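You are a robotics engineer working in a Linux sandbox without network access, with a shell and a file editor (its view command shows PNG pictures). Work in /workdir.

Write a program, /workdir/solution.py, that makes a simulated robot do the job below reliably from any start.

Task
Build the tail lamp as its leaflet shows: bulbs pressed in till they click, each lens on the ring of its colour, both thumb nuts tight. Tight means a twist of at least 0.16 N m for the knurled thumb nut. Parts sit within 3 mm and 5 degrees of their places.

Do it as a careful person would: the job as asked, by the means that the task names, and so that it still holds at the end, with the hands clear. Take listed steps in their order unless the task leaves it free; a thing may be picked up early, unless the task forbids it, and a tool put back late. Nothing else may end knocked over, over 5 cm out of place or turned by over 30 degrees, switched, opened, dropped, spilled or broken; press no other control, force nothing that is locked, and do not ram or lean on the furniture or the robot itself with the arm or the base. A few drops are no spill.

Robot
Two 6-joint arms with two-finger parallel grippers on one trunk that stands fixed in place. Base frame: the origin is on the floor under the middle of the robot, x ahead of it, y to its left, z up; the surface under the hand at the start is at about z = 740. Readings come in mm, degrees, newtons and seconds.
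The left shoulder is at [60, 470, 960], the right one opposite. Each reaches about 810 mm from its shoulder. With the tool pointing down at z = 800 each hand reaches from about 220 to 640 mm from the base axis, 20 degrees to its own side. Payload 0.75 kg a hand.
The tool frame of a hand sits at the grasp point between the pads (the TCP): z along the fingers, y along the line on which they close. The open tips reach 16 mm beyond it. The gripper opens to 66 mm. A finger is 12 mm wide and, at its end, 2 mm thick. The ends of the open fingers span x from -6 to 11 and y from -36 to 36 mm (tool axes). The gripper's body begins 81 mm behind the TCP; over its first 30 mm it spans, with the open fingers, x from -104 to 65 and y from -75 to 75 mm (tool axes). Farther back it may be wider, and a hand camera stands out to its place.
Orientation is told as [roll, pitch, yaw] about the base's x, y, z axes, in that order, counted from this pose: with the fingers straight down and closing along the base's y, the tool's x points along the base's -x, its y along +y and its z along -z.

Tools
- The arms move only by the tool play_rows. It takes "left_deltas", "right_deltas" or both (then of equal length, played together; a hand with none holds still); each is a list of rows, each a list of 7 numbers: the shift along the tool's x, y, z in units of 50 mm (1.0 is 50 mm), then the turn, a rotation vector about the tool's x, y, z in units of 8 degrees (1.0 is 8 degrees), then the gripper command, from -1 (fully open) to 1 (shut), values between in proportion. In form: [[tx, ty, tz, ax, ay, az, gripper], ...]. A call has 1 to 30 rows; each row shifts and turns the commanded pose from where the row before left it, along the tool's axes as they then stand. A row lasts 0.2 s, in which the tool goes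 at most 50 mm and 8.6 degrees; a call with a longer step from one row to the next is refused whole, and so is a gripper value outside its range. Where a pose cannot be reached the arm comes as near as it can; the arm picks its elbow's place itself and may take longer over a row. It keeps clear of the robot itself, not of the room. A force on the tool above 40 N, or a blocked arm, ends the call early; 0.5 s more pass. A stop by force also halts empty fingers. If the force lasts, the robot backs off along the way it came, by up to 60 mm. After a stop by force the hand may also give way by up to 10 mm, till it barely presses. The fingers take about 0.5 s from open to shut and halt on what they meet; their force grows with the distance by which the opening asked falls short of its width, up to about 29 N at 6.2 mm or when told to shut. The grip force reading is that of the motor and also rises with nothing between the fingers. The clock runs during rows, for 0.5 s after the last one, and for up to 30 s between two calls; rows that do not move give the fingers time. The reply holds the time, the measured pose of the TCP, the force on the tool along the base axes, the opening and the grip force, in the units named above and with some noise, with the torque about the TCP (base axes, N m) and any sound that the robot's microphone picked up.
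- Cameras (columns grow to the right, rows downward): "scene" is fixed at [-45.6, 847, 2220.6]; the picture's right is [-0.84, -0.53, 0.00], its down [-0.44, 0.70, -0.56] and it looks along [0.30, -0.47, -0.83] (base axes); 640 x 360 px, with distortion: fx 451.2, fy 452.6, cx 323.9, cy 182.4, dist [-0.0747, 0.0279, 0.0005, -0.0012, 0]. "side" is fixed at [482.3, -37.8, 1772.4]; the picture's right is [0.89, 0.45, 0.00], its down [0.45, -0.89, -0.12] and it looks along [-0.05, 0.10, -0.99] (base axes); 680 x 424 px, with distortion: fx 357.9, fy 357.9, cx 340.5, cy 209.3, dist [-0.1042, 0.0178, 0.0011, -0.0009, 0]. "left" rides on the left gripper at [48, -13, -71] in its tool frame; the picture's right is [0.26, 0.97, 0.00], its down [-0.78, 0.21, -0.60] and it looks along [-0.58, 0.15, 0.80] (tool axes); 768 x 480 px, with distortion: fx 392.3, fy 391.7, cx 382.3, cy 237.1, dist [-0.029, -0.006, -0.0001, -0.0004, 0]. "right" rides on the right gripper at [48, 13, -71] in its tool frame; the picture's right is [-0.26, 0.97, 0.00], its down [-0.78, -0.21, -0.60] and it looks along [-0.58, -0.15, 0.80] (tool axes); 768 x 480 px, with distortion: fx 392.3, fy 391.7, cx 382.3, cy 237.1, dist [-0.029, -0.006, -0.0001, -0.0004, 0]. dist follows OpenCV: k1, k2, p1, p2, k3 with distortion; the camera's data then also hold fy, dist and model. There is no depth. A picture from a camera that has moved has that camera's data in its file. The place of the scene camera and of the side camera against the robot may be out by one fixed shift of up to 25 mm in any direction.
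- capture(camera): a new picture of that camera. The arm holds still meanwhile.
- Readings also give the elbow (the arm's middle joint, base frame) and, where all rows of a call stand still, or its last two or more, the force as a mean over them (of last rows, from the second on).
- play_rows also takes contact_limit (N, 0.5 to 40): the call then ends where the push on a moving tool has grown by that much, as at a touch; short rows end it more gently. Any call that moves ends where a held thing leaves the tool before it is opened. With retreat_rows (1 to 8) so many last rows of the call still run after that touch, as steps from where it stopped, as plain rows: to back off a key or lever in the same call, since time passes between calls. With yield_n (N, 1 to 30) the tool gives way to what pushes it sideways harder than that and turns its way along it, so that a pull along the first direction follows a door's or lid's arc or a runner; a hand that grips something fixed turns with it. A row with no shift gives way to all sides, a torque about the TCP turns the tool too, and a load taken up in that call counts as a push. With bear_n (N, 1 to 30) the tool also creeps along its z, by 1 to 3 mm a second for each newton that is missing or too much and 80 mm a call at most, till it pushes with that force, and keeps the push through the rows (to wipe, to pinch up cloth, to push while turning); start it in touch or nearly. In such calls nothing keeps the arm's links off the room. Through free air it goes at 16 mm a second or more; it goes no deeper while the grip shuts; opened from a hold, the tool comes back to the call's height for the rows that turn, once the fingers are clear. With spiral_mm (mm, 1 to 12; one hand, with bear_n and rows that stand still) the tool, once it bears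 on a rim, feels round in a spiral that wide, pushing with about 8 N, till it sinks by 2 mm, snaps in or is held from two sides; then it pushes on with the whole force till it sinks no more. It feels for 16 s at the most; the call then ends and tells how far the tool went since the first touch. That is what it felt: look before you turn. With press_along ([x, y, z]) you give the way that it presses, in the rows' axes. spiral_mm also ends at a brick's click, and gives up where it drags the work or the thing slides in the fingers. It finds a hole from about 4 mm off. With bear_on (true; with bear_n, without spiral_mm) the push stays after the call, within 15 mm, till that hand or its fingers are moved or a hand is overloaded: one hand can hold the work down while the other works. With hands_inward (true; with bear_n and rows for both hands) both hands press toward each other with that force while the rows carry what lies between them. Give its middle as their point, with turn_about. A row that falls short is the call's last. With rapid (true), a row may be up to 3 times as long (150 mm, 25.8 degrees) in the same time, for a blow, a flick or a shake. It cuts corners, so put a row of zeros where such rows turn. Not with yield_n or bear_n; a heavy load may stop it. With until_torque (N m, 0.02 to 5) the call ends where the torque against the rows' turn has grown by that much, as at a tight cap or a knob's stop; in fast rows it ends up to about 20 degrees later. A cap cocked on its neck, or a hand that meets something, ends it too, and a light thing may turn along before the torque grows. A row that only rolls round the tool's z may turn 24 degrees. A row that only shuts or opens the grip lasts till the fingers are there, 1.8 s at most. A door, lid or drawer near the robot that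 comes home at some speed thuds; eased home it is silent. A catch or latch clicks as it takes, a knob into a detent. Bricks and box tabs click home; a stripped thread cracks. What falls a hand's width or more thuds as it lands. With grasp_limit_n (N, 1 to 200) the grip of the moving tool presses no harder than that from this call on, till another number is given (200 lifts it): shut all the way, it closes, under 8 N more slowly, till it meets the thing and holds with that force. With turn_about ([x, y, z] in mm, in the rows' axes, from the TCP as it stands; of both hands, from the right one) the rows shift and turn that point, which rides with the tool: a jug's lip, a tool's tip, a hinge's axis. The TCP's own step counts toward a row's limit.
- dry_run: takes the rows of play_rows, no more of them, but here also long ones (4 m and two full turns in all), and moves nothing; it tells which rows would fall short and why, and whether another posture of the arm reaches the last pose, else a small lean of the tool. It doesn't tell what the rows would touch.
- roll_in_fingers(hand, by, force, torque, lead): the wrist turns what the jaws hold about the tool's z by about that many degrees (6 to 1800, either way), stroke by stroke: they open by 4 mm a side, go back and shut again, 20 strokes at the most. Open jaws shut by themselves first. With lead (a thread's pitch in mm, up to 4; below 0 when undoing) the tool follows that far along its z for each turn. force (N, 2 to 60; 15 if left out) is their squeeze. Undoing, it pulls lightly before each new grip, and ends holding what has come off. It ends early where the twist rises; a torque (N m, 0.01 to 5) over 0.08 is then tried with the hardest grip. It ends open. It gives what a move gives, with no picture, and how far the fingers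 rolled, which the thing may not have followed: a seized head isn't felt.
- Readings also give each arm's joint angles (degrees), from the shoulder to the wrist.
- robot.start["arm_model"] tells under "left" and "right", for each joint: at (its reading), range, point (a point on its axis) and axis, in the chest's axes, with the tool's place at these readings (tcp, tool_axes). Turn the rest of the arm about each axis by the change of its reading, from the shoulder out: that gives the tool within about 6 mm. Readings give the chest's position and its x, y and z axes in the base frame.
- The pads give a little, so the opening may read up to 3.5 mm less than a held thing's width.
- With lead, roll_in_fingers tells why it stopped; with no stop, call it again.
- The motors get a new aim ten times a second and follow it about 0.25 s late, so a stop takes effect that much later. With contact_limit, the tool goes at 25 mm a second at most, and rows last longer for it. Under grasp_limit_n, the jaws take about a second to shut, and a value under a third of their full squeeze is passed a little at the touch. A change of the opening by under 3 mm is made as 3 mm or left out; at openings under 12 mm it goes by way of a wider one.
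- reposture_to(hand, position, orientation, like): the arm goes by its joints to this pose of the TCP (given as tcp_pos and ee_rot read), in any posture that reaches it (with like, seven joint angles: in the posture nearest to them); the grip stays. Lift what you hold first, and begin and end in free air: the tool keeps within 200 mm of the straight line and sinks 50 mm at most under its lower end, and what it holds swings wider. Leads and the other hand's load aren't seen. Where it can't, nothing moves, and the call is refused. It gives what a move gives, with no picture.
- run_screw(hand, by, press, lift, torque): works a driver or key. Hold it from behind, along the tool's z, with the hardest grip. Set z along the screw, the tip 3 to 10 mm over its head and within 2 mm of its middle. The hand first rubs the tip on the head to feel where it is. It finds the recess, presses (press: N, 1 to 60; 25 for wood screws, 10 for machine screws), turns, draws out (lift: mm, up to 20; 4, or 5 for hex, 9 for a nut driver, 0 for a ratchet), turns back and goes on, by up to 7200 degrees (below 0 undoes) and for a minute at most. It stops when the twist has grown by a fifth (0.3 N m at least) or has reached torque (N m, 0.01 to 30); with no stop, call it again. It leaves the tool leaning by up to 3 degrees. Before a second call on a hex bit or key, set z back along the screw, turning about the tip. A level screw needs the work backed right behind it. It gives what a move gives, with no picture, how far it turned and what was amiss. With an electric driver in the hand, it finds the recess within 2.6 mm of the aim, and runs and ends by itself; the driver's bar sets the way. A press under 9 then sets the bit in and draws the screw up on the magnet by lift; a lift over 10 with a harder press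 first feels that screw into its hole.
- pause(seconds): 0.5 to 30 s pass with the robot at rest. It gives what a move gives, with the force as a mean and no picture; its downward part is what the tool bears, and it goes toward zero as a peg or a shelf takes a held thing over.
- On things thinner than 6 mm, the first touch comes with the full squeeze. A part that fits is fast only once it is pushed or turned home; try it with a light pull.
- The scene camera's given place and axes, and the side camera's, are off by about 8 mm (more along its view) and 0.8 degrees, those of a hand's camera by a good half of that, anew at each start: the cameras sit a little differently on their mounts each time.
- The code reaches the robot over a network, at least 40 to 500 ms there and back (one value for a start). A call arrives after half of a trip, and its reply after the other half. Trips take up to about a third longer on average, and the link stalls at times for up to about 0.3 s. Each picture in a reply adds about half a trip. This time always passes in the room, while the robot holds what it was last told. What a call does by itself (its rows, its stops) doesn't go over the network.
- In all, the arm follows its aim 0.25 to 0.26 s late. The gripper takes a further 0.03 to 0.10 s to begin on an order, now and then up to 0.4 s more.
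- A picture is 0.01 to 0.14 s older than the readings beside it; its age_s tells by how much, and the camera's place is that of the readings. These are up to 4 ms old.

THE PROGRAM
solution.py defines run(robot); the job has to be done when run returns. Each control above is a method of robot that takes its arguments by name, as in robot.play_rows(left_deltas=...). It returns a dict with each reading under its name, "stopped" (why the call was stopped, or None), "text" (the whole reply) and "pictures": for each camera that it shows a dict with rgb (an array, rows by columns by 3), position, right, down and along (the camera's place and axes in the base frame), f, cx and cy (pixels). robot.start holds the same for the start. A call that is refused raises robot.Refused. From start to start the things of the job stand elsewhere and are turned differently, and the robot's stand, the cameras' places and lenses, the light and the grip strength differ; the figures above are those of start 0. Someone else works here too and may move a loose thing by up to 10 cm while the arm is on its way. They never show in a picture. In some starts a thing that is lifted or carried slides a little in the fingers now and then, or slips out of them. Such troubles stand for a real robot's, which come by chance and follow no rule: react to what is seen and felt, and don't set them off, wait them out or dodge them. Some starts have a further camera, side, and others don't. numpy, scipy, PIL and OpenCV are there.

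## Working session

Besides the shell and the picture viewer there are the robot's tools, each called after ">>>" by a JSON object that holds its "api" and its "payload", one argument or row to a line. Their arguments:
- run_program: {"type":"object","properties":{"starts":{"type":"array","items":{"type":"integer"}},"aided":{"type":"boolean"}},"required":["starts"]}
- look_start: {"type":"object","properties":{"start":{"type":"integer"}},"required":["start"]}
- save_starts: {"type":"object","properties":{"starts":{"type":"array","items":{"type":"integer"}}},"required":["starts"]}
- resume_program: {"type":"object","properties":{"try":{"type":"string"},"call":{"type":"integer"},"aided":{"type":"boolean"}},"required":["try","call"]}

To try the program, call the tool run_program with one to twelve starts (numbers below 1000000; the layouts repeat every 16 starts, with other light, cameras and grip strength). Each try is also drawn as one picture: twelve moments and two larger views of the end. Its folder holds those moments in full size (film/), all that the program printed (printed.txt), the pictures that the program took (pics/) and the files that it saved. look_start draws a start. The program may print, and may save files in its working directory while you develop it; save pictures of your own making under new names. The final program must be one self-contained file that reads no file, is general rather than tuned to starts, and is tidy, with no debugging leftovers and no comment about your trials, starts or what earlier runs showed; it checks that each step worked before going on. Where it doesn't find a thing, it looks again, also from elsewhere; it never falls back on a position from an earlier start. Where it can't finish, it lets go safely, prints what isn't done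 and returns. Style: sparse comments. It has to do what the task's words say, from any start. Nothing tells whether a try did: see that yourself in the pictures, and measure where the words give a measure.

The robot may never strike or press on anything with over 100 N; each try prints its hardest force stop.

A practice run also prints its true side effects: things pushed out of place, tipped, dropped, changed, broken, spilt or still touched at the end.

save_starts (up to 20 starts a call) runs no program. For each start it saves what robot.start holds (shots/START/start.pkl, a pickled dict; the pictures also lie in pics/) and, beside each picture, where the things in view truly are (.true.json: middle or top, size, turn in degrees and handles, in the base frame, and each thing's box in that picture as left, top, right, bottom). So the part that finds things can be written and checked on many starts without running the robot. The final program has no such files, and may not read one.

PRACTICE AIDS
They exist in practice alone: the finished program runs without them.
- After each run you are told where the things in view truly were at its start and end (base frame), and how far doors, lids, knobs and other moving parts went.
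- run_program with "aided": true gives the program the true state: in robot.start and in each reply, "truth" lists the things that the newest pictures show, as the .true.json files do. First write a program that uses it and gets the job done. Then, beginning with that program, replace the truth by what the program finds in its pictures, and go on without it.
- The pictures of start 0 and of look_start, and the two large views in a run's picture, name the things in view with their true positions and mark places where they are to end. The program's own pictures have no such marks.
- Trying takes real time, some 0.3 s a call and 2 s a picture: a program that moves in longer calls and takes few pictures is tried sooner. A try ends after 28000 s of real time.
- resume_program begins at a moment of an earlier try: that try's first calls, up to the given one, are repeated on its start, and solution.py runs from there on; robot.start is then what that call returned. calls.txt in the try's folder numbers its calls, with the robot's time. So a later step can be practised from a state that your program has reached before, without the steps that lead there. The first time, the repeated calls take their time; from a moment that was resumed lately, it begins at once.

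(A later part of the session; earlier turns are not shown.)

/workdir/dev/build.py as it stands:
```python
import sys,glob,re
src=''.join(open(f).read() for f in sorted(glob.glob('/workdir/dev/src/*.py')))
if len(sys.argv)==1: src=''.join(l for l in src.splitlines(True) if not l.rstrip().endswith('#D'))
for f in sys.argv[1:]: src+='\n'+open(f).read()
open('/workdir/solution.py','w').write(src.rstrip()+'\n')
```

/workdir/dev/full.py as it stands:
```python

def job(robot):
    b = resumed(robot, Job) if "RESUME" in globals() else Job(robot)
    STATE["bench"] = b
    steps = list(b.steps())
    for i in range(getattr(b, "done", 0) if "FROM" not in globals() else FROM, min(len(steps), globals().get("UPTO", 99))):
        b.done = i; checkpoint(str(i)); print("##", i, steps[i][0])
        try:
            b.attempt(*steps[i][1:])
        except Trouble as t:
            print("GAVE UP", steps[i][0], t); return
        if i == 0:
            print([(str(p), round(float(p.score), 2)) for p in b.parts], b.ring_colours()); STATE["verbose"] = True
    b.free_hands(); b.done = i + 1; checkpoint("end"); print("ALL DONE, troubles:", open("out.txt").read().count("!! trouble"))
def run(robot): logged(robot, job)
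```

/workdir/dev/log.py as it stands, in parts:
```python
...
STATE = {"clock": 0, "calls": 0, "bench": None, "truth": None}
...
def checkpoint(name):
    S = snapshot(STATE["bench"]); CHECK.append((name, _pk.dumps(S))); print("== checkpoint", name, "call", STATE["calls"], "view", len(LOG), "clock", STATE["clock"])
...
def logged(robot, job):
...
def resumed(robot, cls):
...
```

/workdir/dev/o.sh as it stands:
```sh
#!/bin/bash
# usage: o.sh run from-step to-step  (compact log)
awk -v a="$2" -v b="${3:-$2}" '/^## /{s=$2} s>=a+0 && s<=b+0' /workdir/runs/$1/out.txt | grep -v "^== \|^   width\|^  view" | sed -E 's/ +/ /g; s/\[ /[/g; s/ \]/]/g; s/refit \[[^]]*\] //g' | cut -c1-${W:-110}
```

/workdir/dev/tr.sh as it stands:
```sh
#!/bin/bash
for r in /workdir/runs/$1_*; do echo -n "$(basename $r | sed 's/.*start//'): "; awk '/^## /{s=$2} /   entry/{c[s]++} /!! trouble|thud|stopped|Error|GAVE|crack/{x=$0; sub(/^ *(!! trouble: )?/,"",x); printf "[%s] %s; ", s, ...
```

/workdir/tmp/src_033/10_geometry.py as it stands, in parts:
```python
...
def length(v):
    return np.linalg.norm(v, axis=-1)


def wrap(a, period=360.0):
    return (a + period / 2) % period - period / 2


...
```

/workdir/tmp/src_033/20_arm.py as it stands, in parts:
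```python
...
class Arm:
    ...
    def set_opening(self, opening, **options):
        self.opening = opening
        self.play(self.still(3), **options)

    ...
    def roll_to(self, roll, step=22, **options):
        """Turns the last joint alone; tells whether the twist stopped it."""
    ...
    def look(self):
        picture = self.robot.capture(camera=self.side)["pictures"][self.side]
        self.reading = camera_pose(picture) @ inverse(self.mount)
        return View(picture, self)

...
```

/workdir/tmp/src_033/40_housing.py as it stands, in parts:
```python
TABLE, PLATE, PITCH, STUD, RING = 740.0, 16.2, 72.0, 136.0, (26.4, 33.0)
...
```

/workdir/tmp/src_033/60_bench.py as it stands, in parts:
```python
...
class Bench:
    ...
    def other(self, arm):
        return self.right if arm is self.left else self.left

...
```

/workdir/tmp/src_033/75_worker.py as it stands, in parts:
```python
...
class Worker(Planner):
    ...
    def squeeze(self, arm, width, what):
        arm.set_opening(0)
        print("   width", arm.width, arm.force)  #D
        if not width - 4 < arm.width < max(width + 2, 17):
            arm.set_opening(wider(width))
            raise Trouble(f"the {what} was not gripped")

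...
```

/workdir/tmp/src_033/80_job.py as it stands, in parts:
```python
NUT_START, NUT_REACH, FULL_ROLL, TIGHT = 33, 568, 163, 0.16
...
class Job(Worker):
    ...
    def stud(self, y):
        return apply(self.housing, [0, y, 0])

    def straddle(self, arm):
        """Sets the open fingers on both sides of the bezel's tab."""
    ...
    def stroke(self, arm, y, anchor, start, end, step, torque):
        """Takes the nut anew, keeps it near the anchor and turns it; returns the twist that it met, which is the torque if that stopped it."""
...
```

>>> {"api": "run_program", "payload": {
  "starts": [55,59,60,54,66,64,65,68,69,72,77,78]
}}

```text
start 55: the program ran to its end; ended at 1270 s after 748 calls; force stops 0; side effects: none; picture: runs/033_start55/film.png
truly, at the start (base frame, mm): tail lamp housing middle [415.0, 25.0, 757.0], turned -82.0 degrees; lamp reflector middle [274.0, 45.0, 750.0], turned -147.0 degrees; orange lens middle [326.0, -245.0, 765.0], turned 41.0 degrees; lamp reflector middle [228.0, 348.0, 750.0], turned 176.0 degrees; red lens middle [295.0, -131.0, 765.0], turned -148.0 degrees; lamp reflector middle [364.0, 309.0, 750.0], turned 174.0 degrees; white lens middle [508.0, -210.0, 765.0], turned 158.0 degrees; chrome bezel middle [513.0, 150.0, 752.0], turned -84.0 degrees; wedge bulb middle [438.0, 347.0, 750.0], turned 141.0 degrees; wedge bulb middle [313.0, -51.0, 750.0], turned -134.0 degrees; wedge bulb middle [378.0, 218.0, 750.0], turned -40.0 degrees; knurled thumb nut middle [372.0, 386.0, 747.0], turned 78.0 degrees; knurled thumb nut middle [254.0, -58.0, 747.0], turned -116.0 degrees; dirty filter middle [469.0, -373.0, 762.0], turned -81.0 degrees; kit box leaflet middle [683.0, -204.0,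 873.0], turned 96.0 degrees; wing nut middle [458.0, -550.0, 873.0], turned -84.0 degrees
truly, at the end (base frame, mm): tail lamp housing middle [419.0, 37.0, 757.0], turned -87.0 degrees; lamp reflector middle [422.0, 110.0, 766.0], turned -118.0 degrees; orange lens middle [423.0, 110.0, 781.0], turned -9.0 degrees; lamp reflector middle [429.0, -34.0, 766.0], turned -114.0 degrees; red lens middle [426.0, 38.0, 781.0], turned 163.0 degrees; lamp reflector middle [426.0, 38.0, 766.0], turned 140.0 degrees; white lens middle [430.0, -34.0, 781.0], turned 169.0 degrees; chrome bezel middle [426.0, 38.0, 763.0], turned -87.0 degrees; wedge bulb middle [426.0, 38.0, 779.0], turned 92.0 degrees; wedge bulb middle [422.0, 110.0, 779.0], turned -88.0 degrees; wedge bulb middle [429.0, -34.0, 779.0], turned 92.0 degrees; knurled thumb nut middle [419.0, 174.0, 774.0], turned -63.0 degrees; knurled thumb nut middle [432.0, -98.0, 774.0], turned 179.0 degrees; wing nut middle [458.0, -550.0, 873.0], turned -84.0 degrees; dirty filter middle [469.0, -373.0, 762.0], turned -81.0 degrees; air cleaner lid middle [464.0, -610.0, 866.0], turned -84.0 degrees
truly, parts that move: blue kit box left back ear turns from 90 (shut) to 0 (open) degrees: 0 at the start, 0 to 0 on the way, 0 at the end; blue kit box left lid wing turns from 90 (shut) to 0 (open) degrees: 0 at the start, 0 to 0 on the way, 0 at the end; blue kit box left side turns from 90 (shut) to 0 (open) degrees: 0 at the start, 0 to 0 on the way, 0 at the end
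== checkpoint end call 748 view 140 clock 1270.3
ALL DONE, troubles: 0
calls 748 pictures 140 clock 1270.3 real 2720 cpu 51

start 59: the program ran to its end; ended at 1175 s after 837 calls; force stops 0; side effects: none; picture: runs/033_start59/film.png
truly, at the start (base frame, mm): tail lamp housing middle [411.0, 54.0, 757.0], turned -96.0 degrees; lamp reflector middle [471.0, 355.0, 750.0], turned -10.0 degrees; orange lens middle [464.0, -172.0, 765.0], turned 90.0 degrees; lamp reflector middle [285.0, 376.0, 750.0], turned -150.0 degrees; red lens middle [284.0, -109.0, 765.0], turned -104.0 degrees; lamp reflector middle [515.0, 263.0, 750.0], turned -77.0 degrees; white lens middle [407.0, -279.0, 765.0], turned 56.0 degrees; chrome bezel middle [522.0, 35.0, 752.0], turned -95.0 degrees; wedge bulb middle [310.0, 20.0, 750.0], turned -87.0 degrees; wedge bulb middle [365.0, 246.0, 750.0], turned 178.0 degrees; wedge bulb middle [324.0, 120.0, 750.0], turned 10.0 degrees; knurled thumb nut middle [311.0, 63.0, 747.0], turned -67.0 degrees; knurled thumb nut middle [228.0, -29.0, 747.0], turned -127.0 degrees; tail lamp leaflet middle [715.0, 143.0, 873.0], turned -86.0 degrees
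truly, at the end (base frame, mm): tail lamp housing middle [416.0, 68.0, 757.0], turned -99.0 degrees; lamp reflector middle [423.0, 66.0, 766.0], turned -45.0 degrees; orange lens middle [434.0, 138.0, 781.0], turned 162.0 degrees; lamp reflector middle [411.0, -5.0, 766.0], turned 74.0 degrees; red lens middle [423.0, 66.0, 781.0], turned -93.0 degrees; lamp reflector middle [435.0, 138.0, 766.0], turned -55.0 degrees; white lens middle [411.0, -5.0, 781.0], turned 69.0 degrees; chrome bezel middle [422.0, 67.0, 763.0], turned -99.0 degrees; wedge bulb middle [435.0, 138.0, 779.0], turned -100.0 degrees; wedge bulb middle [411.0, -5.0, 779.0], turned 81.0 degrees; wedge bulb middle [423.0, 67.0, 779.0], turned -98.0 degrees; knurled thumb nut middle [445.0, 201.0, 774.0], turned -137.0 degrees; knurled thumb nut middle [401.0, -68.0, 774.0], turned -1.0 degrees; dirty filter middle [381.0, -470.0, 762.0], turned -92.0 degrees; wing nut middle [337.0, -642.0, 873.0], turned -95.0 degrees; air cleaner lid middle [332.0, -702.0, 866.0], turned -95.0 degrees
truly, parts that move: blue kit box left lid wing turns from 90 (shut) to 0 (open) degrees: 0 at the start, 0 to 0 on the way, 0 at the end; blue kit box left back ear turns from 90 (shut) to 0 (open) degrees: 0 at the start, 0 to 0 on the way, 0 at the end
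== checkpoint end call 837 view 159 clock 1175.0
ALL DONE, troubles: 2
calls 837 pictures 159 clock 1175.0 real 2772 cpu 68

start 60: the program ran to its end; ended at 1537 s after 1046 calls; force stops 0; side effects: none; picture: runs/033_start60/film.png
truly, at the start (base frame, mm): tail lamp housing middle [465.0, -107.0, 757.0], turned -93.0 degrees; lamp reflector middle [517.0, 136.0, 750.0], turned 4.0 degrees; orange lens middle [403.0, -363.0, 765.0], turned 166.0 degrees; lamp reflector middle [426.0, 219.0, 750.0], turned 151.0 degrees; red lens middle [351.0, -216.0, 765.0], turned -160.0 degrees; lamp reflector middle [592.0, 81.0, 750.0], turned 173.0 degrees; white lens middle [533.0, -432.0, 765.0], turned 74.0 degrees; chrome bezel middle [587.0, -114.0, 752.0], turned -93.0 degrees; wedge bulb middle [506.0, 210.0, 750.0], turned 158.0 degrees; wedge bulb middle [318.0, 192.0, 750.0], turned -114.0 degrees; wedge bulb middle [391.0, 89.0, 750.0], turned 142.0 degrees; knurled thumb nut middle [305.0, -376.0, 747.0], turned 157.0 degrees; knurled thumb nut middle [480.0, -341.0, 747.0], turned 38.0 degrees; dirty filter middle [456.0, -622.0, 762.0], turned -90.0 degrees; kit box leaflet middle [696.0, -491.0, 873.0], turned 87.0 degrees
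truly, at the end (base frame, mm): tail lamp housing middle [462.0, -90.0, 757.0], turned -85.0 degrees; lamp reflector middle [469.0, -89.0, 766.0], turned -47.0 degrees; orange lens middle [463.0, -18.0, 781.0], turned 140.0 degrees; lamp reflector middle [475.0, -161.0, 766.0], turned 174.0 degrees; red lens middle [468.0, -88.0, 781.0], turned -151.0 degrees; lamp reflector middle [463.0, -17.0, 766.0], turned 166.0 degrees; white lens middle [474.0, -161.0, 781.0], turned 53.0 degrees; chrome bezel middle [468.0, -89.0, 763.0], turned -85.0 degrees; wedge bulb middle [469.0, -89.0, 779.0], turned 95.0 degrees; wedge bulb middle [463.0, -17.0, 779.0], turned 94.0 degrees; wedge bulb middle [475.0, -161.0, 779.0], turned 94.0 degrees; knurled thumb nut middle [480.0, -225.0, 774.0], turned 127.0 degrees; knurled thumb nut middle [458.0, 46.0, 774.0], turned -107.0 degrees; dirty filter middle [456.0, -622.0, 762.0], turned -90.0 degrees; wing nut middle [416.0, -795.0, 873.0], turned -93.0 degrees; kit box leaflet middle [696.0, -491.0, 873.0], turned 87.0 degrees
truly, parts that move: blue kit box left back ear turns from 90 (shut) to 0 (open) degrees: 0 at the start, 0 to 0 on the way, 0 at the end; blue kit box left lid wing turns from 90 (shut) to 0 (open) degrees: 0 at the start, 0 to 0 on the way, 0 at the end
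== checkpoint end call 1046 view 192 clock 1537.3
ALL DONE, troubles: 1
calls 1046 pictures 192 clock 1537.3 real 3464 cpu 91

start 54: the program ran to its end; ended at 1454 s after 1024 calls; force stops 0; side effects: none; picture: runs/033_start54/film.png
truly, at the start (base frame, mm): tail lamp housing middle [491.0, 126.0, 757.0], turned -90.0 degrees; lamp reflector middle [334.0, 346.0, 750.0], turned 29.0 degrees; orange lens middle [375.0, -33.0, 765.0], turned 125.0 degrees; lamp reflector middle [508.0, 431.0, 750.0], turned 17.0 degrees; red lens middle [386.0, -174.0, 765.0], turned -84.0 degrees; lamp reflector middle [433.0, 343.0, 750.0], turned -104.0 degrees; white lens middle [485.0, -144.0, 765.0], turned 88.0 degrees; chrome bezel middle [612.0, 114.0, 752.0], turned -86.0 degrees; wedge bulb middle [556.0, 334.0, 750.0], turned -81.0 degrees; wedge bulb middle [413.0, 432.0, 750.0], turned 92.0 degrees; wedge bulb middle [324.0, 271.0, 750.0], turned -84.0 degrees; knurled thumb nut middle [491.0, 358.0, 747.0], turned 92.0 degrees; knurled thumb nut middle [440.0, -249.0, 747.0], turned -106.0 degrees; tail lamp leaflet middle [799.0, 247.0, 873.0], turned -93.0 degrees; dirty filter middle [547.0, -407.0, 762.0], turned -83.0 degrees
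truly, at the end (base frame, mm): tail lamp housing middle [494.0, 125.0, 757.0], turned -89.0 degrees; lamp reflector middle [502.0, 125.0, 766.0], turned 14.0 degrees; orange lens middle [501.0, 197.0, 781.0], turned 153.0 degrees; lamp reflector middle [502.0, 54.0, 766.0], turned -27.0 degrees; red lens middle [501.0, 125.0, 781.0], turned -52.0 degrees; lamp reflector middle [500.0, 197.0, 766.0], turned -119.0 degrees; white lens middle [502.0, 54.0, 781.0], turned 54.0 degrees; chrome bezel middle [501.0, 126.0, 763.0], turned -89.0 degrees; wedge bulb middle [500.0, 197.0, 779.0], turned -89.0 degrees; wedge bulb middle [503.0, 53.0, 779.0], turned -89.0 degrees; knurled thumb nut middle [499.0, 261.0, 774.0], turned -26.0 degrees; knurled thumb nut middle [503.0, -11.0, 774.0], turned -93.0 degrees; wing nut middle [529.0, -583.0, 873.0], turned -86.0 degrees; dirty filter middle [547.0, -407.0, 762.0], turned -83.0 degrees; air cleaner lid middle [533.0, -643.0, 866.0], turned -86.0 degrees; new filter middle [533.0, -643.0, 836.0], turned -86.0 degrees
== checkpoint end call 1024 view 170 clock 1453.7
ALL DONE, troubles: 0
calls 1024 pictures 170 clock 1453.7 real 3245 cpu 75

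start 66: the program ran to its end; ended at 1177 s after 817 calls; force stops 0; side effects: none; picture: runs/033_start66/film.png
truly, at the start (base frame, mm): tail lamp housing middle [407.0, 1.0, 757.0], turned -94.0 degrees; lamp reflector middle [317.0, 224.0, 750.0], turned 40.0 degrees; orange lens middle [408.0, -372.0, 765.0], turned 90.0 degrees; lamp reflector middle [478.0, 229.0, 750.0], turned -36.0 degrees; red lens middle [292.0, -206.0, 765.0], turned -159.0 degrees; lamp reflector middle [403.0, 315.0, 750.0], turned -94.0 degrees; white lens middle [309.0, -351.0, 765.0], turned -32.0 degrees; chrome bezel middle [530.0, -23.0, 752.0], turned -95.0 degrees; wedge bulb middle [466.0, 319.0, 750.0], turned -58.0 degrees; wedge bulb middle [268.0, -61.0, 750.0], turned -149.0 degrees; wedge bulb middle [247.0, 15.0, 750.0], turned -94.0 degrees; knurled thumb nut middle [468.0, -229.0, 747.0], turned -116.0 degrees; knurled thumb nut middle [221.0, -336.0, 747.0], turned 146.0 degrees; dirty filter middle [383.0, -527.0, 762.0], turned -92.0 degrees; kit box leaflet middle [627.0, -403.0, 873.0], turned 85.0 degrees; wing nut middle [337.0, -698.0, 873.0], turned -95.0 degrees
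truly, at the end (base frame, mm): tail lamp housing middle [413.0, 3.0, 757.0], turned -100.0 degrees; lamp reflector middle [408.0, -69.0, 766.0], turned -40.0 degrees; orange lens middle [433.0, 72.0, 781.0], turned -97.0 degrees; red lens middle [420.0, 1.0, 781.0], turned -105.0 degrees; white lens middle [408.0, -70.0, 781.0], turned 22.0 degrees; chrome bezel middle [420.0, 2.0, 763.0], turned -100.0 degrees; wedge bulb middle [420.0, 1.0, 779.0], turned 80.0 degrees; wedge bulb middle [433.0, 72.0, 779.0], turned -100.0 degrees; wedge bulb middle [408.0, -70.0, 779.0], turned 78.0 degrees; knurled thumb nut middle [444.0, 135.0, 774.0], turned 128.0 degrees; knurled thumb nut middle [397.0, -133.0, 774.0], turned 124.0 degrees; dirty filter middle [383.0, -527.0, 762.0], turned -92.0 degrees; wing nut middle [337.0, -698.0, 873.0], turned -95.0 degrees; air cleaner lid middle [332.0, -758.0, 866.0], turned -95.0 degrees; kit box leaflet middle [627.0, -403.0, 873.0], turned 85.0 degrees; new filter middle [332.0, -758.0, 836.0], turned -95.0 degrees
truly, parts that move: blue kit box left lid wing turns from 90 (shut) to 0 (open) degrees: 0 at the start, 0 to 0 on the way, 0 at the end; blue kit box left back ear turns from 90 (shut) to 0 (open) degrees: 0 at the start, 0 to 0 on the way, 0 at the end
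== checkpoint end call 817 view 153 clock 1176.5
ALL DONE, troubles: 1
calls 817 pictures 153 clock 1176.5 real 2727 cpu 59

start 64: the program ran to its end; ended at 1423 s after 990 calls; force stops 0; side effects: none; picture: runs/033_start64/film.png
truly, at the start (base frame, mm): tail lamp housing middle [496.0, 61.0, 757.0], turned -92.0 degrees; lamp reflector middle [423.0, 276.0, 750.0], turned 88.0 degrees; orange lens middle [574.0, -297.0, 765.0], turned 123.0 degrees; lamp reflector middle [515.0, 296.0, 750.0], turned -14.0 degrees; red lens middle [330.0, -144.0, 765.0], turned 9.0 degrees; lamp reflector middle [603.0, 305.0, 750.0], turned 42.0 degrees; white lens middle [427.0, -238.0, 765.0], turned 146.0 degrees; chrome bezel middle [612.0, 57.0, 752.0], turned -92.0 degrees; wedge bulb middle [444.0, 404.0, 750.0], turned 142.0 degrees; wedge bulb middle [524.0, 369.0, 750.0], turned -45.0 degrees; wedge bulb middle [321.0, 137.0, 750.0], turned 105.0 degrees; knurled thumb nut middle [401.0, -114.0, 747.0], turned -56.0 degrees; knurled thumb nut middle [411.0, 27.0, 747.0], turned 27.0 degrees
truly, at the end (base frame, mm): tail lamp housing middle [491.0, 63.0, 757.0], turned -101.0 degrees; lamp reflector middle [498.0, 62.0, 766.0], turned 30.0 degrees; orange lens middle [511.0, 132.0, 781.0], turned 146.0 degrees; lamp reflector middle [485.0, -9.0, 766.0], turned 4.0 degrees; red lens middle [498.0, 62.0, 781.0], turned 93.0 degrees; lamp reflector middle [511.0, 132.0, 766.0], turned 109.0 degrees; white lens middle [484.0, -10.0, 781.0], turned 109.0 degrees; chrome bezel middle [497.0, 62.0, 763.0], turned -101.0 degrees; wedge bulb middle [484.0, -9.0, 779.0], turned 79.0 degrees; wedge bulb middle [511.0, 133.0, 779.0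], turned -101.0 degrees; wedge bulb middle [498.0, 62.0, 779.0], turned -101.0 degrees; knurled thumb nut middle [472.0, -72.0, 774.0], turned -66.0 degrees; knurled thumb nut middle [524.0, 196.0, 774.0], turned -106.0 degrees; dirty filter middle [492.0, -454.0, 762.0], turned -89.0 degrees; wing nut middle [455.0, -628.0, 873.0], turned -92.0 degrees; air cleaner lid middle [453.0, -688.0, 866.0], turned -92.0 degrees
truly, parts that move: blue kit box left side turns from 90 (shut) to 0 (open) degrees: 0 at the start, 0 to 0 on the way, 0 at the end; blue kit box left lid wing turns from 90 (shut) to 0 (open) degrees: 0 at the start, 0 to 0 on the way, 0 at the end
== checkpoint end call 990 view 163 clock 1423.1
ALL DONE, troubles: 0
calls 990 pictures 163 clock 1423.1 real 3197 cpu 71

start 65: the program ran to its end; ended at 1406 s after 905 calls; force stops 0; side effects: none; picture: runs/033_start65/film.png
truly, at the start (base frame, mm): tail lamp housing middle [477.0, -10.0, 757.0], turned -86.0 degrees; lamp reflector middle [330.0, 180.0, 750.0], turned 38.0 degrees; orange lens middle [560.0, -215.0, 765.0], turned -8.0 degrees; lamp reflector middle [582.0, 216.0, 750.0], turned -169.0 degrees; red lens middle [409.0, -250.0, 765.0], turned -6.0 degrees; lamp reflector middle [425.0, 240.0, 750.0], turned 116.0 degrees; white lens middle [331.0, -139.0, 765.0], turned -42.0 degrees; chrome bezel middle [582.0, 4.0, 752.0], turned -87.0 degrees; wedge bulb middle [442.0, 316.0, 750.0], turned -134.0 degrees; wedge bulb middle [363.0, -41.0, 750.0], turned -85.0 degrees; wedge bulb middle [384.0, -335.0, 750.0], turned -119.0 degrees; knurled thumb nut middle [332.0, -212.0, 747.0], turned 1.0 degrees; knurled thumb nut middle [314.0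, -56.0, 747.0], turned 38.0 degrees; dirty filter middle [506.0, -515.0, 762.0], turned -84.0 degrees; tail lamp leaflet middle [739.0, 102.0, 873.0], turned -89.0 degrees; kit box leaflet middle [730.0, -359.0, 873.0], turned 93.0 degrees
truly, at the end (base frame, mm): tail lamp housing middle [473.0, 5.0, 757.0], turned -91.0 degrees; lamp reflector middle [481.0, 5.0, 766.0], turned 96.0 degrees; orange lens middle [481.0, 77.0, 781.0], turned 74.0 degrees; lamp reflector middle [479.0, -67.0, 766.0], turned 96.0 degrees; red lens middle [480.0, 5.0, 781.0], turned -39.0 degrees; white lens middle [480.0, -68.0, 781.0], turned -46.0 degrees; chrome bezel middle [481.0, 5.0, 763.0], turned -91.0 degrees; wedge bulb middle [480.0, 5.0, 779.0], turned 89.0 degrees; wedge bulb middle [482.0, 77.0, 779.0], turned -92.0 degrees; wedge bulb middle [479.0, -67.0, 779.0], turned 89.0 degrees; knurled thumb nut middle [478.0, -131.0, 774.0], turned -30.0 degrees; knurled thumb nut middle [483.0, 141.0, 774.0], turned -26.0 degrees; dirty filter middle [506.0, -515.0, 762.0], turned -84.0 degrees; wing nut middle [484.0, -691.0, 873.0], turned -87.0 degrees; air cleaner lid middle [487.0, -751.0, 866.0], turned -87.0 degrees; new filter middle [487.0, -751.0, 836.0], turned -87.0 degrees
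truly, parts that move: blue kit box left lid wing turns from 90 (shut) to 0 (open) degrees: 0 at the start, 0 to 0 on the way, 0 at the end; blue kit box left back ear turns from 90 (shut) to 0 (open) degrees: 0 at the start, 0 to 0 on the way, 0 at the end
== checkpoint end call 905 view 157 clock 1405.5
ALL DONE, troubles: 1
calls 905 pictures 157 clock 1405.5 real 3249 cpu 55

start 68: the program ran to its end; ended at 1132 s after 797 calls; force stops 0; side effects: none; picture: runs/033_start68/film.png
truly, at the start (base frame, mm): tail lamp housing middle [482.0, -51.0, 757.0], turned -90.0 degrees; lamp reflector middle [435.0, 272.0, 750.0], turned -107.0 degrees; orange lens middle [536.0, -296.0, 765.0], turned -162.0 degrees; lamp reflector middle [516.0, 300.0, 750.0], turned 82.0 degrees; red lens middle [355.0, -280.0, 765.0], turned 75.0 degrees; lamp reflector middle [594.0, 310.0, 750.0], turned -70.0 degrees; white lens middle [415.0, -364.0, 765.0], turned 88.0 degrees; chrome bezel middle [586.0, 1.0, 752.0], turned -90.0 degrees; wedge bulb middle [313.0, -134.0, 750.0], turned -76.0 degrees; wedge bulb middle [556.0, 222.0, 750.0], turned 127.0 degrees; wedge bulb middle [318.0, 316.0, 750.0], turned 66.0 degrees; knurled thumb nut middle [392.0, 148.0, 747.0], turned 177.0 degrees; knurled thumb nut middle [296.0, -15.0, 747.0], turned 42.0 degrees; dirty filter middle [482.0, -513.0, 762.0], turned -87.0 degrees; kit box leaflet middle [714.0, -370.0, 873.0], turned 90.0 degrees; tail lamp leaflet middle [779.0, 91.0, 873.0], turned -96.0 degrees
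truly, at the end (base frame, mm): tail lamp housing middle [490.0, -49.0, 757.0], turned -93.0 degrees; lamp reflector middle [493.0, -121.0, 766.0], turned 161.0 degrees; orange lens middle [502.0, 22.0, 781.0], turned -89.0 degrees; lamp reflector middle [502.0, 23.0, 766.0], turned 15.0 degrees; red lens middle [497.0, -50.0, 781.0], turned 43.0 degrees; lamp reflector middle [498.0, -49.0, 766.0], turned -74.0 degrees; white lens middle [493.0, -121.0, 781.0], turned 113.0 degrees; chrome bezel middle [497.0, -49.0, 763.0], turned -94.0 degrees; wedge bulb middle [501.0, 22.0, 779.0], turned -96.0 degrees; wedge bulb middle [493.0, -121.0, 779.0], turned 86.0 degrees; wedge bulb middle [497.0, -49.0, 779.0], turned 89.0 degrees; knurled thumb nut middle [505.0, 86.0, 774.0], turned 57.0 degrees; knurled thumb nut middle [489.0, -185.0, 774.0], turned 40.0 degrees; dirty filter middle [482.0, -513.0, 762.0], turned -87.0 degrees; wing nut middle [451.0, -688.0, 873.0], turned -90.0 degrees; air cleaner lid middle [450.0, -748.0, 866.0], turned -90.0 degrees
truly, parts that move: blue kit box left back ear turns from 90 (shut) to 0 (open) degrees: 0 at the start, 0 to 0 on the way, 0 at the end; blue kit box left lid wing turns from 90 (shut) to 0 (open) degrees: 0 at the start, 0 to 0 on the way, 0 at the end
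== checkpoint end call 797 view 147 clock 1132.4
ALL DONE, troubles: 0
calls 797 pictures 147 clock 1132.4 real 2510 cpu 53

start 69: the program ran to its end; ended at 1355 s after 837 calls; force stops 0; side effects: none; picture: runs/033_start69/film.png
truly, at the start (base frame, mm): tail lamp housing middle [419.0, 106.0, 757.0], turned -86.0 degrees; lamp reflector middle [516.0, 361.0, 750.0], turned 178.0 degrees; orange lens middle [453.0, -194.0, 765.0], turned -72.0 degrees; lamp reflector middle [305.0, 334.0, 750.0], turned 36.0 degrees; red lens middle [312.0, -195.0, 765.0], turned -81.0 degrees; lamp reflector middle [405.0, 460.0, 750.0], turned -76.0 degrees; white lens middle [323.0, -103.0, 765.0], turned 135.0 degrees; chrome bezel middle [522.0, 131.0, 752.0], turned -84.0 degrees; wedge bulb middle [259.0, 100.0, 750.0], turned -67.0 degrees; wedge bulb middle [316.0, 60.0, 750.0], turned -94.0 degrees; wedge bulb middle [236.0, 440.0, 750.0], turned 66.0 degrees; knurled thumb nut middle [459.0, 300.0, 747.0], turned -172.0 degrees; knurled thumb nut middle [470.0, -108.0, 747.0], turned 98.0 degrees; tail lamp leaflet middle [693.0, 287.0, 873.0], turned -79.0 degrees
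truly, at the end (base frame, mm): tail lamp housing middle [425.0, 108.0, 757.0], turned -92.0 degrees; lamp reflector middle [429.0, 36.0, 766.0], turned -171.0 degrees; orange lens middle [435.0, 181.0, 781.0], turned -18.0 degrees; red lens middle [431.0, 108.0, 781.0], turned -132.0 degrees; lamp reflector middle [431.0, 109.0, 766.0], turned -126.0 degrees; white lens middle [429.0, 37.0, 781.0], turned 82.0 degrees; chrome bezel middle [432.0, 108.0, 763.0], turned -93.0 degrees; wedge bulb middle [432.0, 108.0, 779.0], turned -94.0 degrees; wedge bulb middle [434.0, 180.0, 779.0], turned -91.0 degrees; wedge bulb middle [429.0, 36.0, 779.0], turned 88.0 degrees; knurled thumb nut middle [437.0, 244.0, 774.0], turned 15.0 degrees; knurled thumb nut middle [426.0, -28.0, 774.0], turned 95.0 degrees; wing nut middle [462.0, -569.0, 873.0], turned -84.0 degrees; dirty filter middle [474.0, -392.0, 762.0], turned -81.0 degrees; air cleaner lid middle [468.0, -629.0, 866.0], turned -84.0 degrees; new filter middle [468.0, -629.0, 836.0], turned -84.0 degrees
truly, parts that move: blue kit box left lid wing turns from 90 (shut) to 0 (open) degrees: 0 at the start, 0 to 0 on the way, 0 at the end; blue kit box left back ear turns from 90 (shut) to 0 (open) degrees: 0 at the start, 0 to 0 on the way, 0 at the end
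== checkpoint end call 837 view 154 clock 1355.2
ALL DONE, troubles: 1
calls 837 pictures 154 clock 1355.2 real 2988 cpu 55

start 72: the program ran to its end; ended at 1217 s after 830 calls; force stops 0; side effects: none; picture: runs/033_start72/film.png
truly, at the start (base frame, mm): tail lamp housing middle [422.0, -55.0, 757.0], turned -91.0 degrees; lamp reflector middle [260.0, 202.0, 750.0], turned -117.0 degrees; orange lens middle [500.0, -296.0, 765.0], turned -71.0 degrees; lamp reflector middle [355.0, 208.0, 750.0], turned 49.0 degrees; red lens middle [260.0, -211.0, 765.0], turned -121.0 degrees; lamp reflector middle [454.0, 255.0, 750.0], turned -45.0 degrees; white lens middle [465.0, -422.0, 765.0], turned -106.0 degrees; chrome bezel middle [524.0, -63.0, 752.0], turned -90.0 degrees; wedge bulb middle [453.0, 138.0, 750.0], turned 144.0 degrees; wedge bulb middle [366.0, -334.0, 750.0], turned 111.0 degrees; wedge bulb middle [301.0, -86.0, 750.0], turned -48.0 degrees; knurled thumb nut middle [374.0, -262.0, 747.0], turned -46.0 degrees; knurled thumb nut middle [315.0, 124.0, 747.0], turned 168.0 degrees; kit box leaflet middle [653.0, -434.0, 873.0], turned 90.0 degrees; tail lamp leaflet middle [726.0, 83.0, 873.0], turned -93.0 degrees; dirty filter middle [421.0, -577.0, 762.0], turned -87.0 degrees
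truly, at the end (base frame, mm): tail lamp housing middle [428.0, -48.0, 757.0], turned -94.0 degrees; lamp reflector middle [435.0, -48.0, 766.0], turned -59.0 degrees; orange lens middle [441.0, 23.0, 781.0], turned -13.0 degrees; lamp reflector middle [430.0, -120.0, 766.0], turned 95.0 degrees; red lens middle [435.0, -48.0, 781.0], turned -124.0 degrees; lamp reflector middle [440.0, 23.0, 766.0], turned -60.0 degrees; white lens middle [430.0, -120.0, 781.0], turned -64.0 degrees; chrome bezel middle [434.0, -48.0, 763.0], turned -94.0 degrees; wedge bulb middle [435.0, -49.0, 779.0], turned 86.0 degrees; wedge bulb middle [440.0, 23.0, 779.0], turned -94.0 degrees; wedge bulb middle [430.0, -120.0, 779.0], turned 84.0 degrees; knurled thumb nut middle [426.0, -184.0, 774.0], turned -94.0 degrees; knurled thumb nut middle [444.0, 87.0, 774.0], turned 74.0 degrees; dirty filter middle [421.0, -577.0, 762.0], turned -87.0 degrees; kit box leaflet middle [653.0, -434.0, 873.0], turned 90.0 degrees
truly, parts that move: blue kit box left lid wing turns from 90 (shut) to 0 (open) degrees: 0 at the start, 0 to 0 on the way, 0 at the end; blue kit box left back ear turns from 90 (shut) to 0 (open) degrees: 0 at the start, 0 to 0 on the way, 0 at the end; blue kit box left side turns from 90 (shut) to 0 (open) degrees: 0 at the start, 0 to 0 on the way, 0 at the end
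== checkpoint end call 830 view 148 clock 1216.9
ALL DONE, troubles: 0
calls 830 pictures 148 clock 1216.9 real 2776 cpu 58

start 77: the program ran to its end; ended at 1241 s after 774 calls; force stops 0; side effects: none; picture: runs/033_start77/film.png
truly, at the start (base frame, mm): tail lamp housing middle [392.0, 103.0, 757.0], turned -84.0 degrees; lamp reflector middle [260.0, 329.0, 750.0], turned 178.0 degrees; orange lens middle [509.0, -132.0, 765.0], turned 26.0 degrees; lamp reflector middle [414.0, 318.0, 750.0], turned 107.0 degrees; red lens middle [406.0, -120.0, 765.0], turned 155.0 degrees; lamp reflector middle [391.0, 405.0, 750.0], turned 37.0 degrees; white lens middle [348.0, -254.0, 765.0], turned 4.0 degrees; chrome bezel middle [505.0, 110.0, 752.0], turned -85.0 degrees; wedge bulb middle [217.0, 410.0, 750.0], turned 2.0 degrees; wedge bulb middle [330.0, -146.0, 750.0], turned -115.0 degrees; wedge bulb middle [327.0, 384.0, 750.0], turned 93.0 degrees; knurled thumb nut middle [273.0, -176.0, 747.0], turned -148.0 degrees; knurled thumb nut middle [274.0, 78.0, 747.0], turned 179.0 degrees; dirty filter middle [455.0, -412.0, 762.0], turned -82.0 degrees; kit box leaflet middle [671.0, -245.0, 873.0], turned 95.0 degrees; tail lamp leaflet middle [644.0, 230.0, 873.0], turned -85.0 degrees
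truly, at the end (base frame, mm): tail lamp housing middle [397.0, 107.0, 757.0], turned -86.0 degrees; lamp reflector middle [408.0, 35.0, 766.0], turned -109.0 degrees; orange lens middle [399.0, 179.0, 781.0], turned 10.0 degrees; lamp reflector middle [404.0, 108.0, 766.0], turned 75.0 degrees; red lens middle [404.0, 108.0, 781.0], turned -134.0 degrees; lamp reflector middle [399.0, 180.0, 766.0], turned 5.0 degrees; white lens middle [409.0, 35.0, 781.0], turned 86.0 degrees; chrome bezel middle [404.0, 108.0, 763.0], turned -86.0 degrees; wedge bulb middle [404.0, 107.0, 779.0], turned -86.0 degrees; wedge bulb middle [399.0, 179.0, 779.0], turned -86.0 degrees; wedge bulb middle [408.0, 36.0, 779.0], turned 93.0 degrees; knurled thumb nut middle [413.0, -28.0, 774.0], turned 179.0 degrees; knurled thumb nut middle [395.0, 243.0, 774.0], turned 104.0 degrees; wing nut middle [442.0, -589.0, 873.0], turned -85.0 degrees; dirty filter middle [455.0, -412.0, 762.0], turned -82.0 degrees; air cleaner lid middle [447.0, -649.0, 866.0], turned -85.0 degrees
truly, parts that move: blue kit box left lid wing turns from 90 (shut) to 0 (open) degrees: 0 at the start, 0 to 0 on the way, 0 at the end; blue kit box left back ear turns from 90 (shut) to 0 (open) degrees: 0 at the start, 0 to 0 on the way, 0 at the end
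== checkpoint end call 774 view 144 clock 1241.2
ALL DONE, troubles: 0
calls 774 pictures 144 clock 1241.2 real 2836 cpu 48

start 78: the program ran to its end; ended at 1249 s after 808 calls; force stops 0; side effects: none; picture: runs/033_start78/film.png
truly, at the start (base frame, mm): tail lamp housing middle [446.0, 65.0, 757.0], turned -94.0 degrees; lamp reflector middle [592.0, 287.0, 750.0], turned 135.0 degrees; orange lens middle [464.0, -172.0, 765.0], turned 79.0 degrees; lamp reflector middle [509.0, 329.0, 750.0], turned -22.0 degrees; red lens middle [275.0, -224.0, 765.0], turned 118.0 degrees; lamp reflector middle [370.0, 374.0, 750.0], turned -33.0 degrees; white lens middle [416.0, -313.0, 765.0], turned -102.0 degrees; chrome bezel middle [552.0, 31.0, 752.0], turned -94.0 degrees; wedge bulb middle [497.0, 406.0, 750.0], turned -30.0 degrees; wedge bulb middle [333.0, 265.0, 750.0], turned -141.0 degrees; wedge bulb middle [347.0, -77.0, 750.0], turned -112.0 degrees; knurled thumb nut middle [399.0, -150.0, 747.0], turned -48.0 degrees; knurled thumb nut middle [301.0, -67.0, 747.0], turned -85.0 degrees
truly, at the end (base frame, mm): tail lamp housing middle [451.0, 71.0, 757.0], turned -98.0 degrees; lamp reflector middle [448.0, -1.0, 766.0], turned 73.0 degrees; orange lens middle [468.0, 142.0, 781.0], turned 136.0 degrees; red lens middle [458.0, 71.0, 781.0], turned 44.0 degrees; lamp reflector middle [469.0, 142.0, 766.0], turned -52.0 degrees; white lens middle [448.0, 0.0, 781.0], turned -32.0 degrees; chrome bezel middle [458.0, 70.0, 763.0], turned -98.0 degrees; wedge bulb middle [458.0, 70.0, 779.0], turned -98.0 degrees; wedge bulb middle [448.0, -1.0, 779.0], turned 82.0 degrees; wedge bulb middle [468.0, 141.0,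 779.0], turned -98.0 degrees; knurled thumb nut middle [477.0, 205.0, 774.0], turned -142.0 degrees; knurled thumb nut middle [439.0, -64.0, 774.0], turned -60.0 degrees; dirty filter middle [414.0, -475.0, 762.0], turned -91.0 degrees; wing nut middle [371.0, -647.0, 873.0], turned -94.0 degrees; air cleaner lid middle [367.0, -707.0, 866.0], turned -94.0 degrees; new filter middle [367.0, -707.0, 836.0], turned -94.0 degrees
truly, parts that move: blue kit box left lid wing turns from 90 (shut) to 0 (open) degrees: 0 at the start, 0 to 0 on the way, 0 at the end; blue kit box left back ear turns from 90 (shut) to 0 (open) degrees: 0 at the start, 0 to 0 on the way, 0 at the end
== checkpoint end call 808 view 152 clock 1248.5
ALL DONE, troubles: 1
calls 808 pictures 152 clock 1248.5 real 2553 cpu 66
```

```bash
cd /workdir; rm -rf tmp/src_033; cp -r dev/src tmp/src_033; dev/tr.sh 033 | sed 's/the //g' | cut -c1-300; for r in runs/033_*; do echo -n "${r##*start}: "; awk '/^## 1[24]/{printf " |"} /^   stroke/{ if($3==0.3) printf " %s", substr($2,2); else printf "%s", ($2==0.12?"T":"o")} /drift/{printf "d"} END{print ""}' $r/out.txt; done
```

```text
54:  e9×7 DONE
55:  DONE
59: [13] [627] play_rows stopped: stopped in row 6 (right hand): held thing; [13] right arm was stopped: stopped in row 6 (right hand): held thi; [13] nut is not where it was;  e5×2 e9×3 DONE
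60: [2] reflector is not where it was;  e13×2 DONE
64:  DONE
65: [7] housing was not seen;  DONE
66: [7] housing was not seen;  e5×2 DONE
68:  DONE
69: [8] red lens is not where it was;  DONE
72:  e5×2 e6×2 DONE
77:  DONE
78: [11] [456] play_rows stopped: stopped in row 6 (left hand): held thing ; [11] left arm was stopped: stopped in row 6 (left hand): held thing;  DONE
54:  |ododododododT .21 .23 .24d .19 .17d .06 .18d .3 |oooododTd .04d .07dT .19 .23d .297d .297
55:  |oodododododTd .27d .22d .22d .21 |oooodoodT .15 .2 .17d .3d .24
59:  |oooodododTd .14 .15 .15d .19 .21 .3 .23 |oooooodTd .23d .17d .18d .15d .09d .22
60:  |ododododododTd .2d .22d .14d .14d .12d .02d .04dTd .13d .15d .16d .15d .2 |ooooodT .06 .14 .17 .17 .15 .27d .18 .19 .18 .21
64:  |oodododododTd .16d .12d .02d .07dTd .08d .09dTd .06d .06dTd .17d .22d .15d .2 |oooooTd .12 .17d .16d .13d .27d .22
65:  |oodododododTd .24d .25d .21d .19d .22 |oooooodT .22d .18 .12d .1 .09d .07dT .02d .13d .17d .22
66:  |oodododododTd .3 .3d .3d .3 |oooodododTd .21 .25d .24d .17d .3
68:  |oooodododTd .21d .17d .16d .21 |ooooooT .09d .16 .22 .27 .22
69:  |oodododododTd .12d .11 .15d .17 .11d .18 .18 .2 |oododododTd .12d .14d .16d .17d .26d .21
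72:  |oodododododTd .3d .16d .18d .1d .3 |oooodododTd .07 .26 .17d .3d .3
77:  |ooododoodTd .2d .13d .2d .13d .18 .25 |oooooodTd .21d .2d .17d .11d .24
78:  |ooodododoTd .22 .22d .2d .26 |oooooTd .08 .16 .2 .26 .21
```

View /workdir/runs/033_start60/film.png

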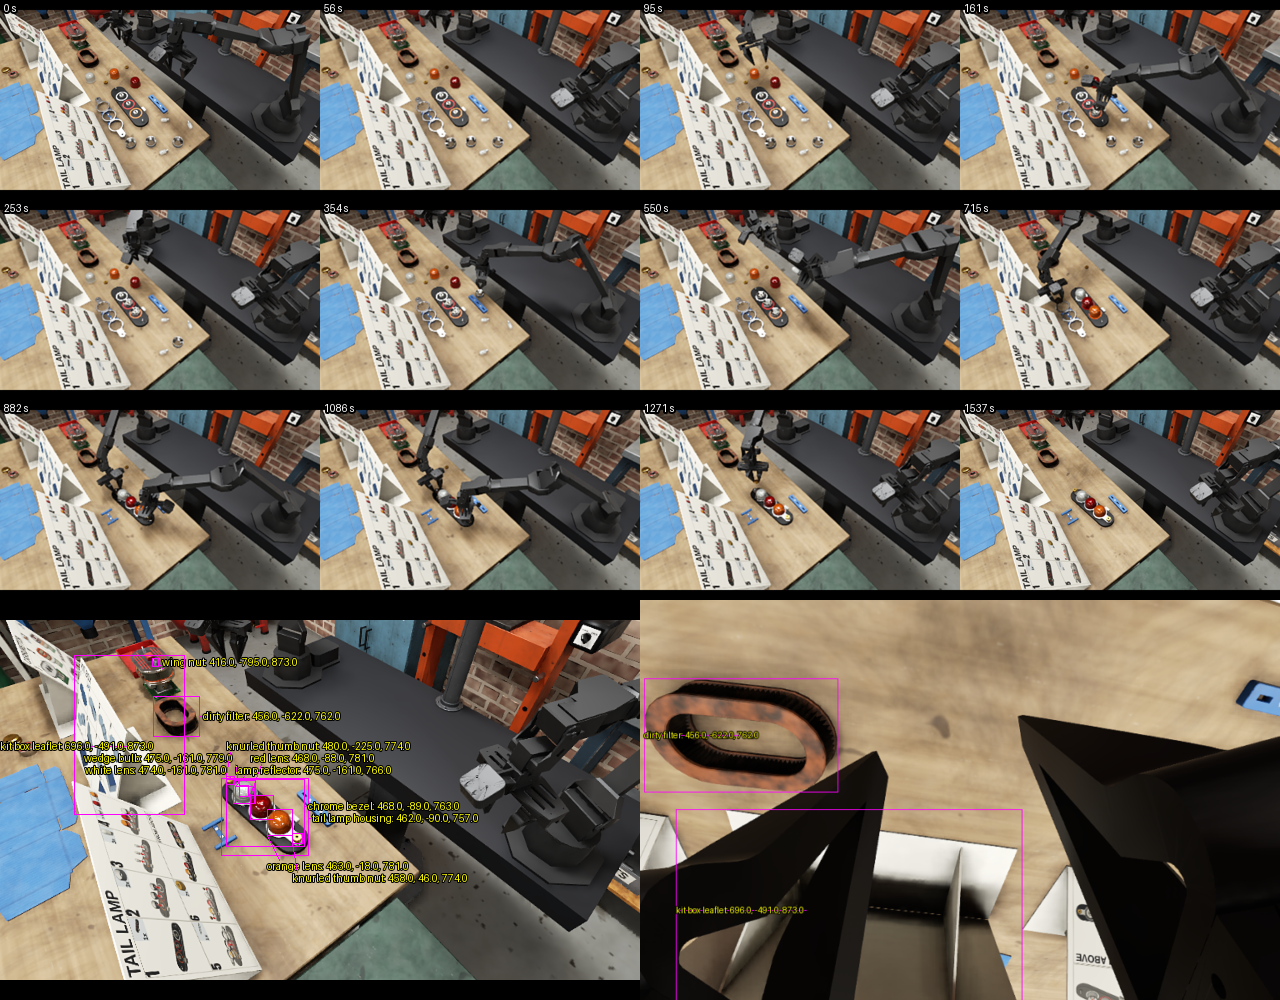

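```bash
cd /workdir && W=100 dev/o.sh 033_start60 12 12 | grep "drift\|stroke\| nut 0" | tail -24; cat dev/res.py; cat runs/033_start60/pics/$(ls runs/033_start60/pics | grep true | head -1) 2>/dev/null | head -c 500; python - <<'E'
import json,glob
t=json.load(open(glob.glob('/workdir/shots/0/pics/*scene*.true.json')[0]))
t=t if isinstance(t,list) else list(t.values())[0]
print([x for x in t if 'thumb' in x['name']][:1])
E
```

```text
 nut 0.98 [0.52 -0.96 0.53]
 drift [9.25 4.53 0.] [6.03 4.78] 21.8
 stroke 0.02 0.3 24 21.8 0.02 29.4 [3.47 -0. 17.6] 27.0
 nut 0.99 [0.37 -0.53 0.55]
 drift [7.98 5.88 0.] [5.95 3.78] 21.8
 stroke 0.04 0.3 24 21.8 0.04 32.0 [3.01 -0. 19.61] 27.0
 nut 0.92 [0.48 -1. 0.07]
 drift [10.29 4.81 0.] [5.85 4.79] 22.1
 stroke 0.12 0.12 -149 22.1 -0.11 32.5 [2.4 0. 21.39] 27.0
 nut 0.98 [0.42 -1.11 0.36]
 drift [7.11 4.32 0.] [3.39 2.87] 21.8
 stroke 0.13 0.3 24 22.1 0.13 30.6 [1.98 0. 19.1] 27.0
 nut 0.94 [0.56 -1.03 0.39]
 drift [6.41 2.71 0.] [3.29 2.01] 21.8
 stroke 0.15 0.3 24 22.1 0.15 30.5 [2.86 0. 19.06] 27.0
 nut 0.94 [0.9 -0.45 0.55]
 drift [6.91 2.96 0.] [3.41 2.82] 21.8
 stroke 0.16 0.3 24 22.1 0.16 30.9 [1.64 -0. 18.21] 27.0
 nut 0.97 [0.81 -2.06 0.49]
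 drift [7.46 2.46 0.] [5.99 2.82] 21.8
 stroke 0.15 0.3 24 22.1 0.15 32.7 [3.47 0. 20.25] 27.0
 nut 0.95 [0.41 0.53 0.38]
 drift [7.48 4.32 0.] [3.43 3.06] 21.8
 stroke 0.2 0.3 24 22.1 0.2 29.7 [2.06 -0. 18.27] 27.0
# usage: res.py run:checkpoint|run:vINDEX ... [NAME=value ...] -> writes tmp/resume.py and builds
import sys,pickle,glob,base64,zlib,os
blobs=[];extra=''
for a in sys.argv[1:]:
    if '=' in a: extra+=a+'\n'; continue
    n,c=a.split(':'); d=glob.glob(f'/workdir/runs/{n}*')[0]; D=pickle.load(open(d+'/log.pkl','rb'))
    blob=D['views'][int(c[1:])]['state'] if c[0]=='v' else dict(D['checks'])[c]
    blobs.append(base64.b64encode(zlib.compress(blob))); print('resume',os.path.basename(d),'call',pickle.loads(blob)['calls'])
open('/workdir/tmp/resume.py','w').write(f'RESUME = {blobs!r}\n'+extra)
os.system('cd /workdir && python dev/build.py dev/log.py tmp/resume.py '+os.environ.get('JOB','dev/full.py'))Traceback (most recent call last):
  File "<stdin>", line 4, in <module>
TypeError: 'float' object is not iterable
```

```bash
cd /workdir && cat > dev/tight.py <<'E'


def true_turn(b, arm, y):
    arm.look(); T = STATE["last"]["truth"]
    h = [t for t in T if "housing" in t["name"]]; n = [t for t in T if "thumb" in t["name"]]
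    n = min(n, key=lambda t: length(np.subtract(t["centre"], b.stud(y))))
    return round(wrap(h[0]["yaw"] - n["yaw"]), 1), n["centre"][2]
def job(robot):
    b = resumed(robot, Job); STATE["verbose"] = False
    y = STUD if b.done == 12 else -STUD
    arm = b.left if y > 0 else b.right; helper = b.other(arm)
    b.straddle(helper); helper.set_opening(33); anchor = b.stud(y)
    while b.stroke(arm, y, anchor, -FULL_ROLL, FULL_ROLL, 20, 0.12) < 0.12:
        print("@ spin", true_turn(b, arm, y)); checkpoint("s%d" % STATE["calls"])
    print("@ first stop", true_turn(b, arm, y)); checkpoint("T")
    for tq in (0.08, 0.1, 0.12, 0.14, 0.16, 0.18, 0.2, 0.22, 0.25, 0.3, 0.3, 0.3, 0.3):
        felt = b.stroke(arm, y, anchor, 0, 24, 3, tq)
        print("@ heave", tq, "stop" if felt == tq else round(felt, 2), true_turn(b, arm, y))
    arm.roll_to(0); b.squeeze(arm, 22, "nut"); curve = []
    for a in range(3, 61, 3):
        arm.roll_to(a, 3); curve.append(round(arm.torque[2], 2))
    print("@ curve", *curve, STATE["last"][arm.side + "_grasp_force"]); arm.set_opening(34); print("@", true_turn(b, arm, y)); curve = []
    for a in range(63, 91, 3):
        arm.roll_to(a, 3); curve.append(round(arm.torque[2], 2))
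    print("@ free", *curve)
def run(robot): logged(robot, job)
E
JOB=dev/tight.py python dev/res.py 033_start60:12
```

```text
resume 033_start60 call 570
```

>>> {"api": "resume_program", "payload": {
  "try": "033_start60",
  "call": 570,
  "aided": true
}}

```text
start 60: the program ran to its end; ended at 1246 s after 315 calls; force stops 0; side effects: none; picture: runs/034_start60/film.png
truly, at the start (base frame, mm): tail lamp housing middle [465.0, -107.0, 757.0], turned -93.0 degrees; lamp reflector middle [517.0, 136.0, 750.0], turned 4.0 degrees; orange lens middle [403.0, -363.0, 765.0], turned 166.0 degrees; lamp reflector middle [426.0, 219.0, 750.0], turned 151.0 degrees; red lens middle [351.0, -216.0, 765.0], turned -160.0 degrees; lamp reflector middle [592.0, 81.0, 750.0], turned 173.0 degrees; white lens middle [533.0, -432.0, 765.0], turned 74.0 degrees; chrome bezel middle [587.0, -114.0, 752.0], turned -93.0 degrees; wedge bulb middle [506.0, 210.0, 750.0], turned 158.0 degrees; wedge bulb middle [318.0, 192.0, 750.0], turned -114.0 degrees; wedge bulb middle [391.0, 89.0, 750.0], turned 142.0 degrees; knurled thumb nut middle [305.0, -376.0, 747.0], turned 157.0 degrees; knurled thumb nut middle [480.0, -341.0, 747.0], turned 38.0 degrees; dirty filter middle [456.0, -622.0, 762.0], turned -90.0 degrees; kit box leaflet middle [696.0, -491.0, 873.0], turned 87.0 degrees
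truly, at the end (base frame, mm): tail lamp housing middle [457.0, -95.0, 757.0], turned -88.0 degrees; lamp reflector middle [464.0, -94.0, 766.0], turned -49.0 degrees; orange lens middle [461.0, -23.0, 781.0], turned 137.0 degrees; lamp reflector middle [467.0, -166.0, 766.0], turned 173.0 degrees; red lens middle [464.0, -95.0, 781.0], turned -154.0 degrees; lamp reflector middle [462.0, -23.0, 766.0], turned 164.0 degrees; white lens middle [467.0, -166.0, 781.0], turned 50.0 degrees; chrome bezel middle [463.0, -95.0, 763.0], turned -88.0 degrees; wedge bulb middle [464.0, -94.0, 779.0], turned 92.0 degrees; wedge bulb middle [461.0, -22.0, 779.0], turned 92.0 degrees; wedge bulb middle [467.0, -166.0, 779.0], turned 91.0 degrees; knurled thumb nut middle [305.0, -376.0, 747.0], turned 157.0 degrees; knurled thumb nut middle [459.0, 42.0, 774.0], turned -100.0 degrees; tail lamp leaflet middle [761.0, 7.0, 873.0], turned -98.0 degrees; kit box leaflet middle [696.0, -491.0, 873.0], turned 87.0 degrees; dirty filter middle [456.0, -622.0, 762.0], turned -90.0 degrees
truly, parts that move: blue kit box left back ear turns from 90 (shut) to 0 (open) degrees: 0 at the start, 0 to 0 on the way, 0 at the end; blue kit box left lid wing turns from 90 (shut) to 0 (open) degrees: 0 at the start, 0 to 0 on the way, 0 at the end
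@ (11.0, 774.0)
@ free 0.02 -0.01 0.05 0.03 0.03 0.02 0.03 0.01 0.01 0.03
calls 885 pictures 42 clock 1246.1 real 1431 cpu 3
```

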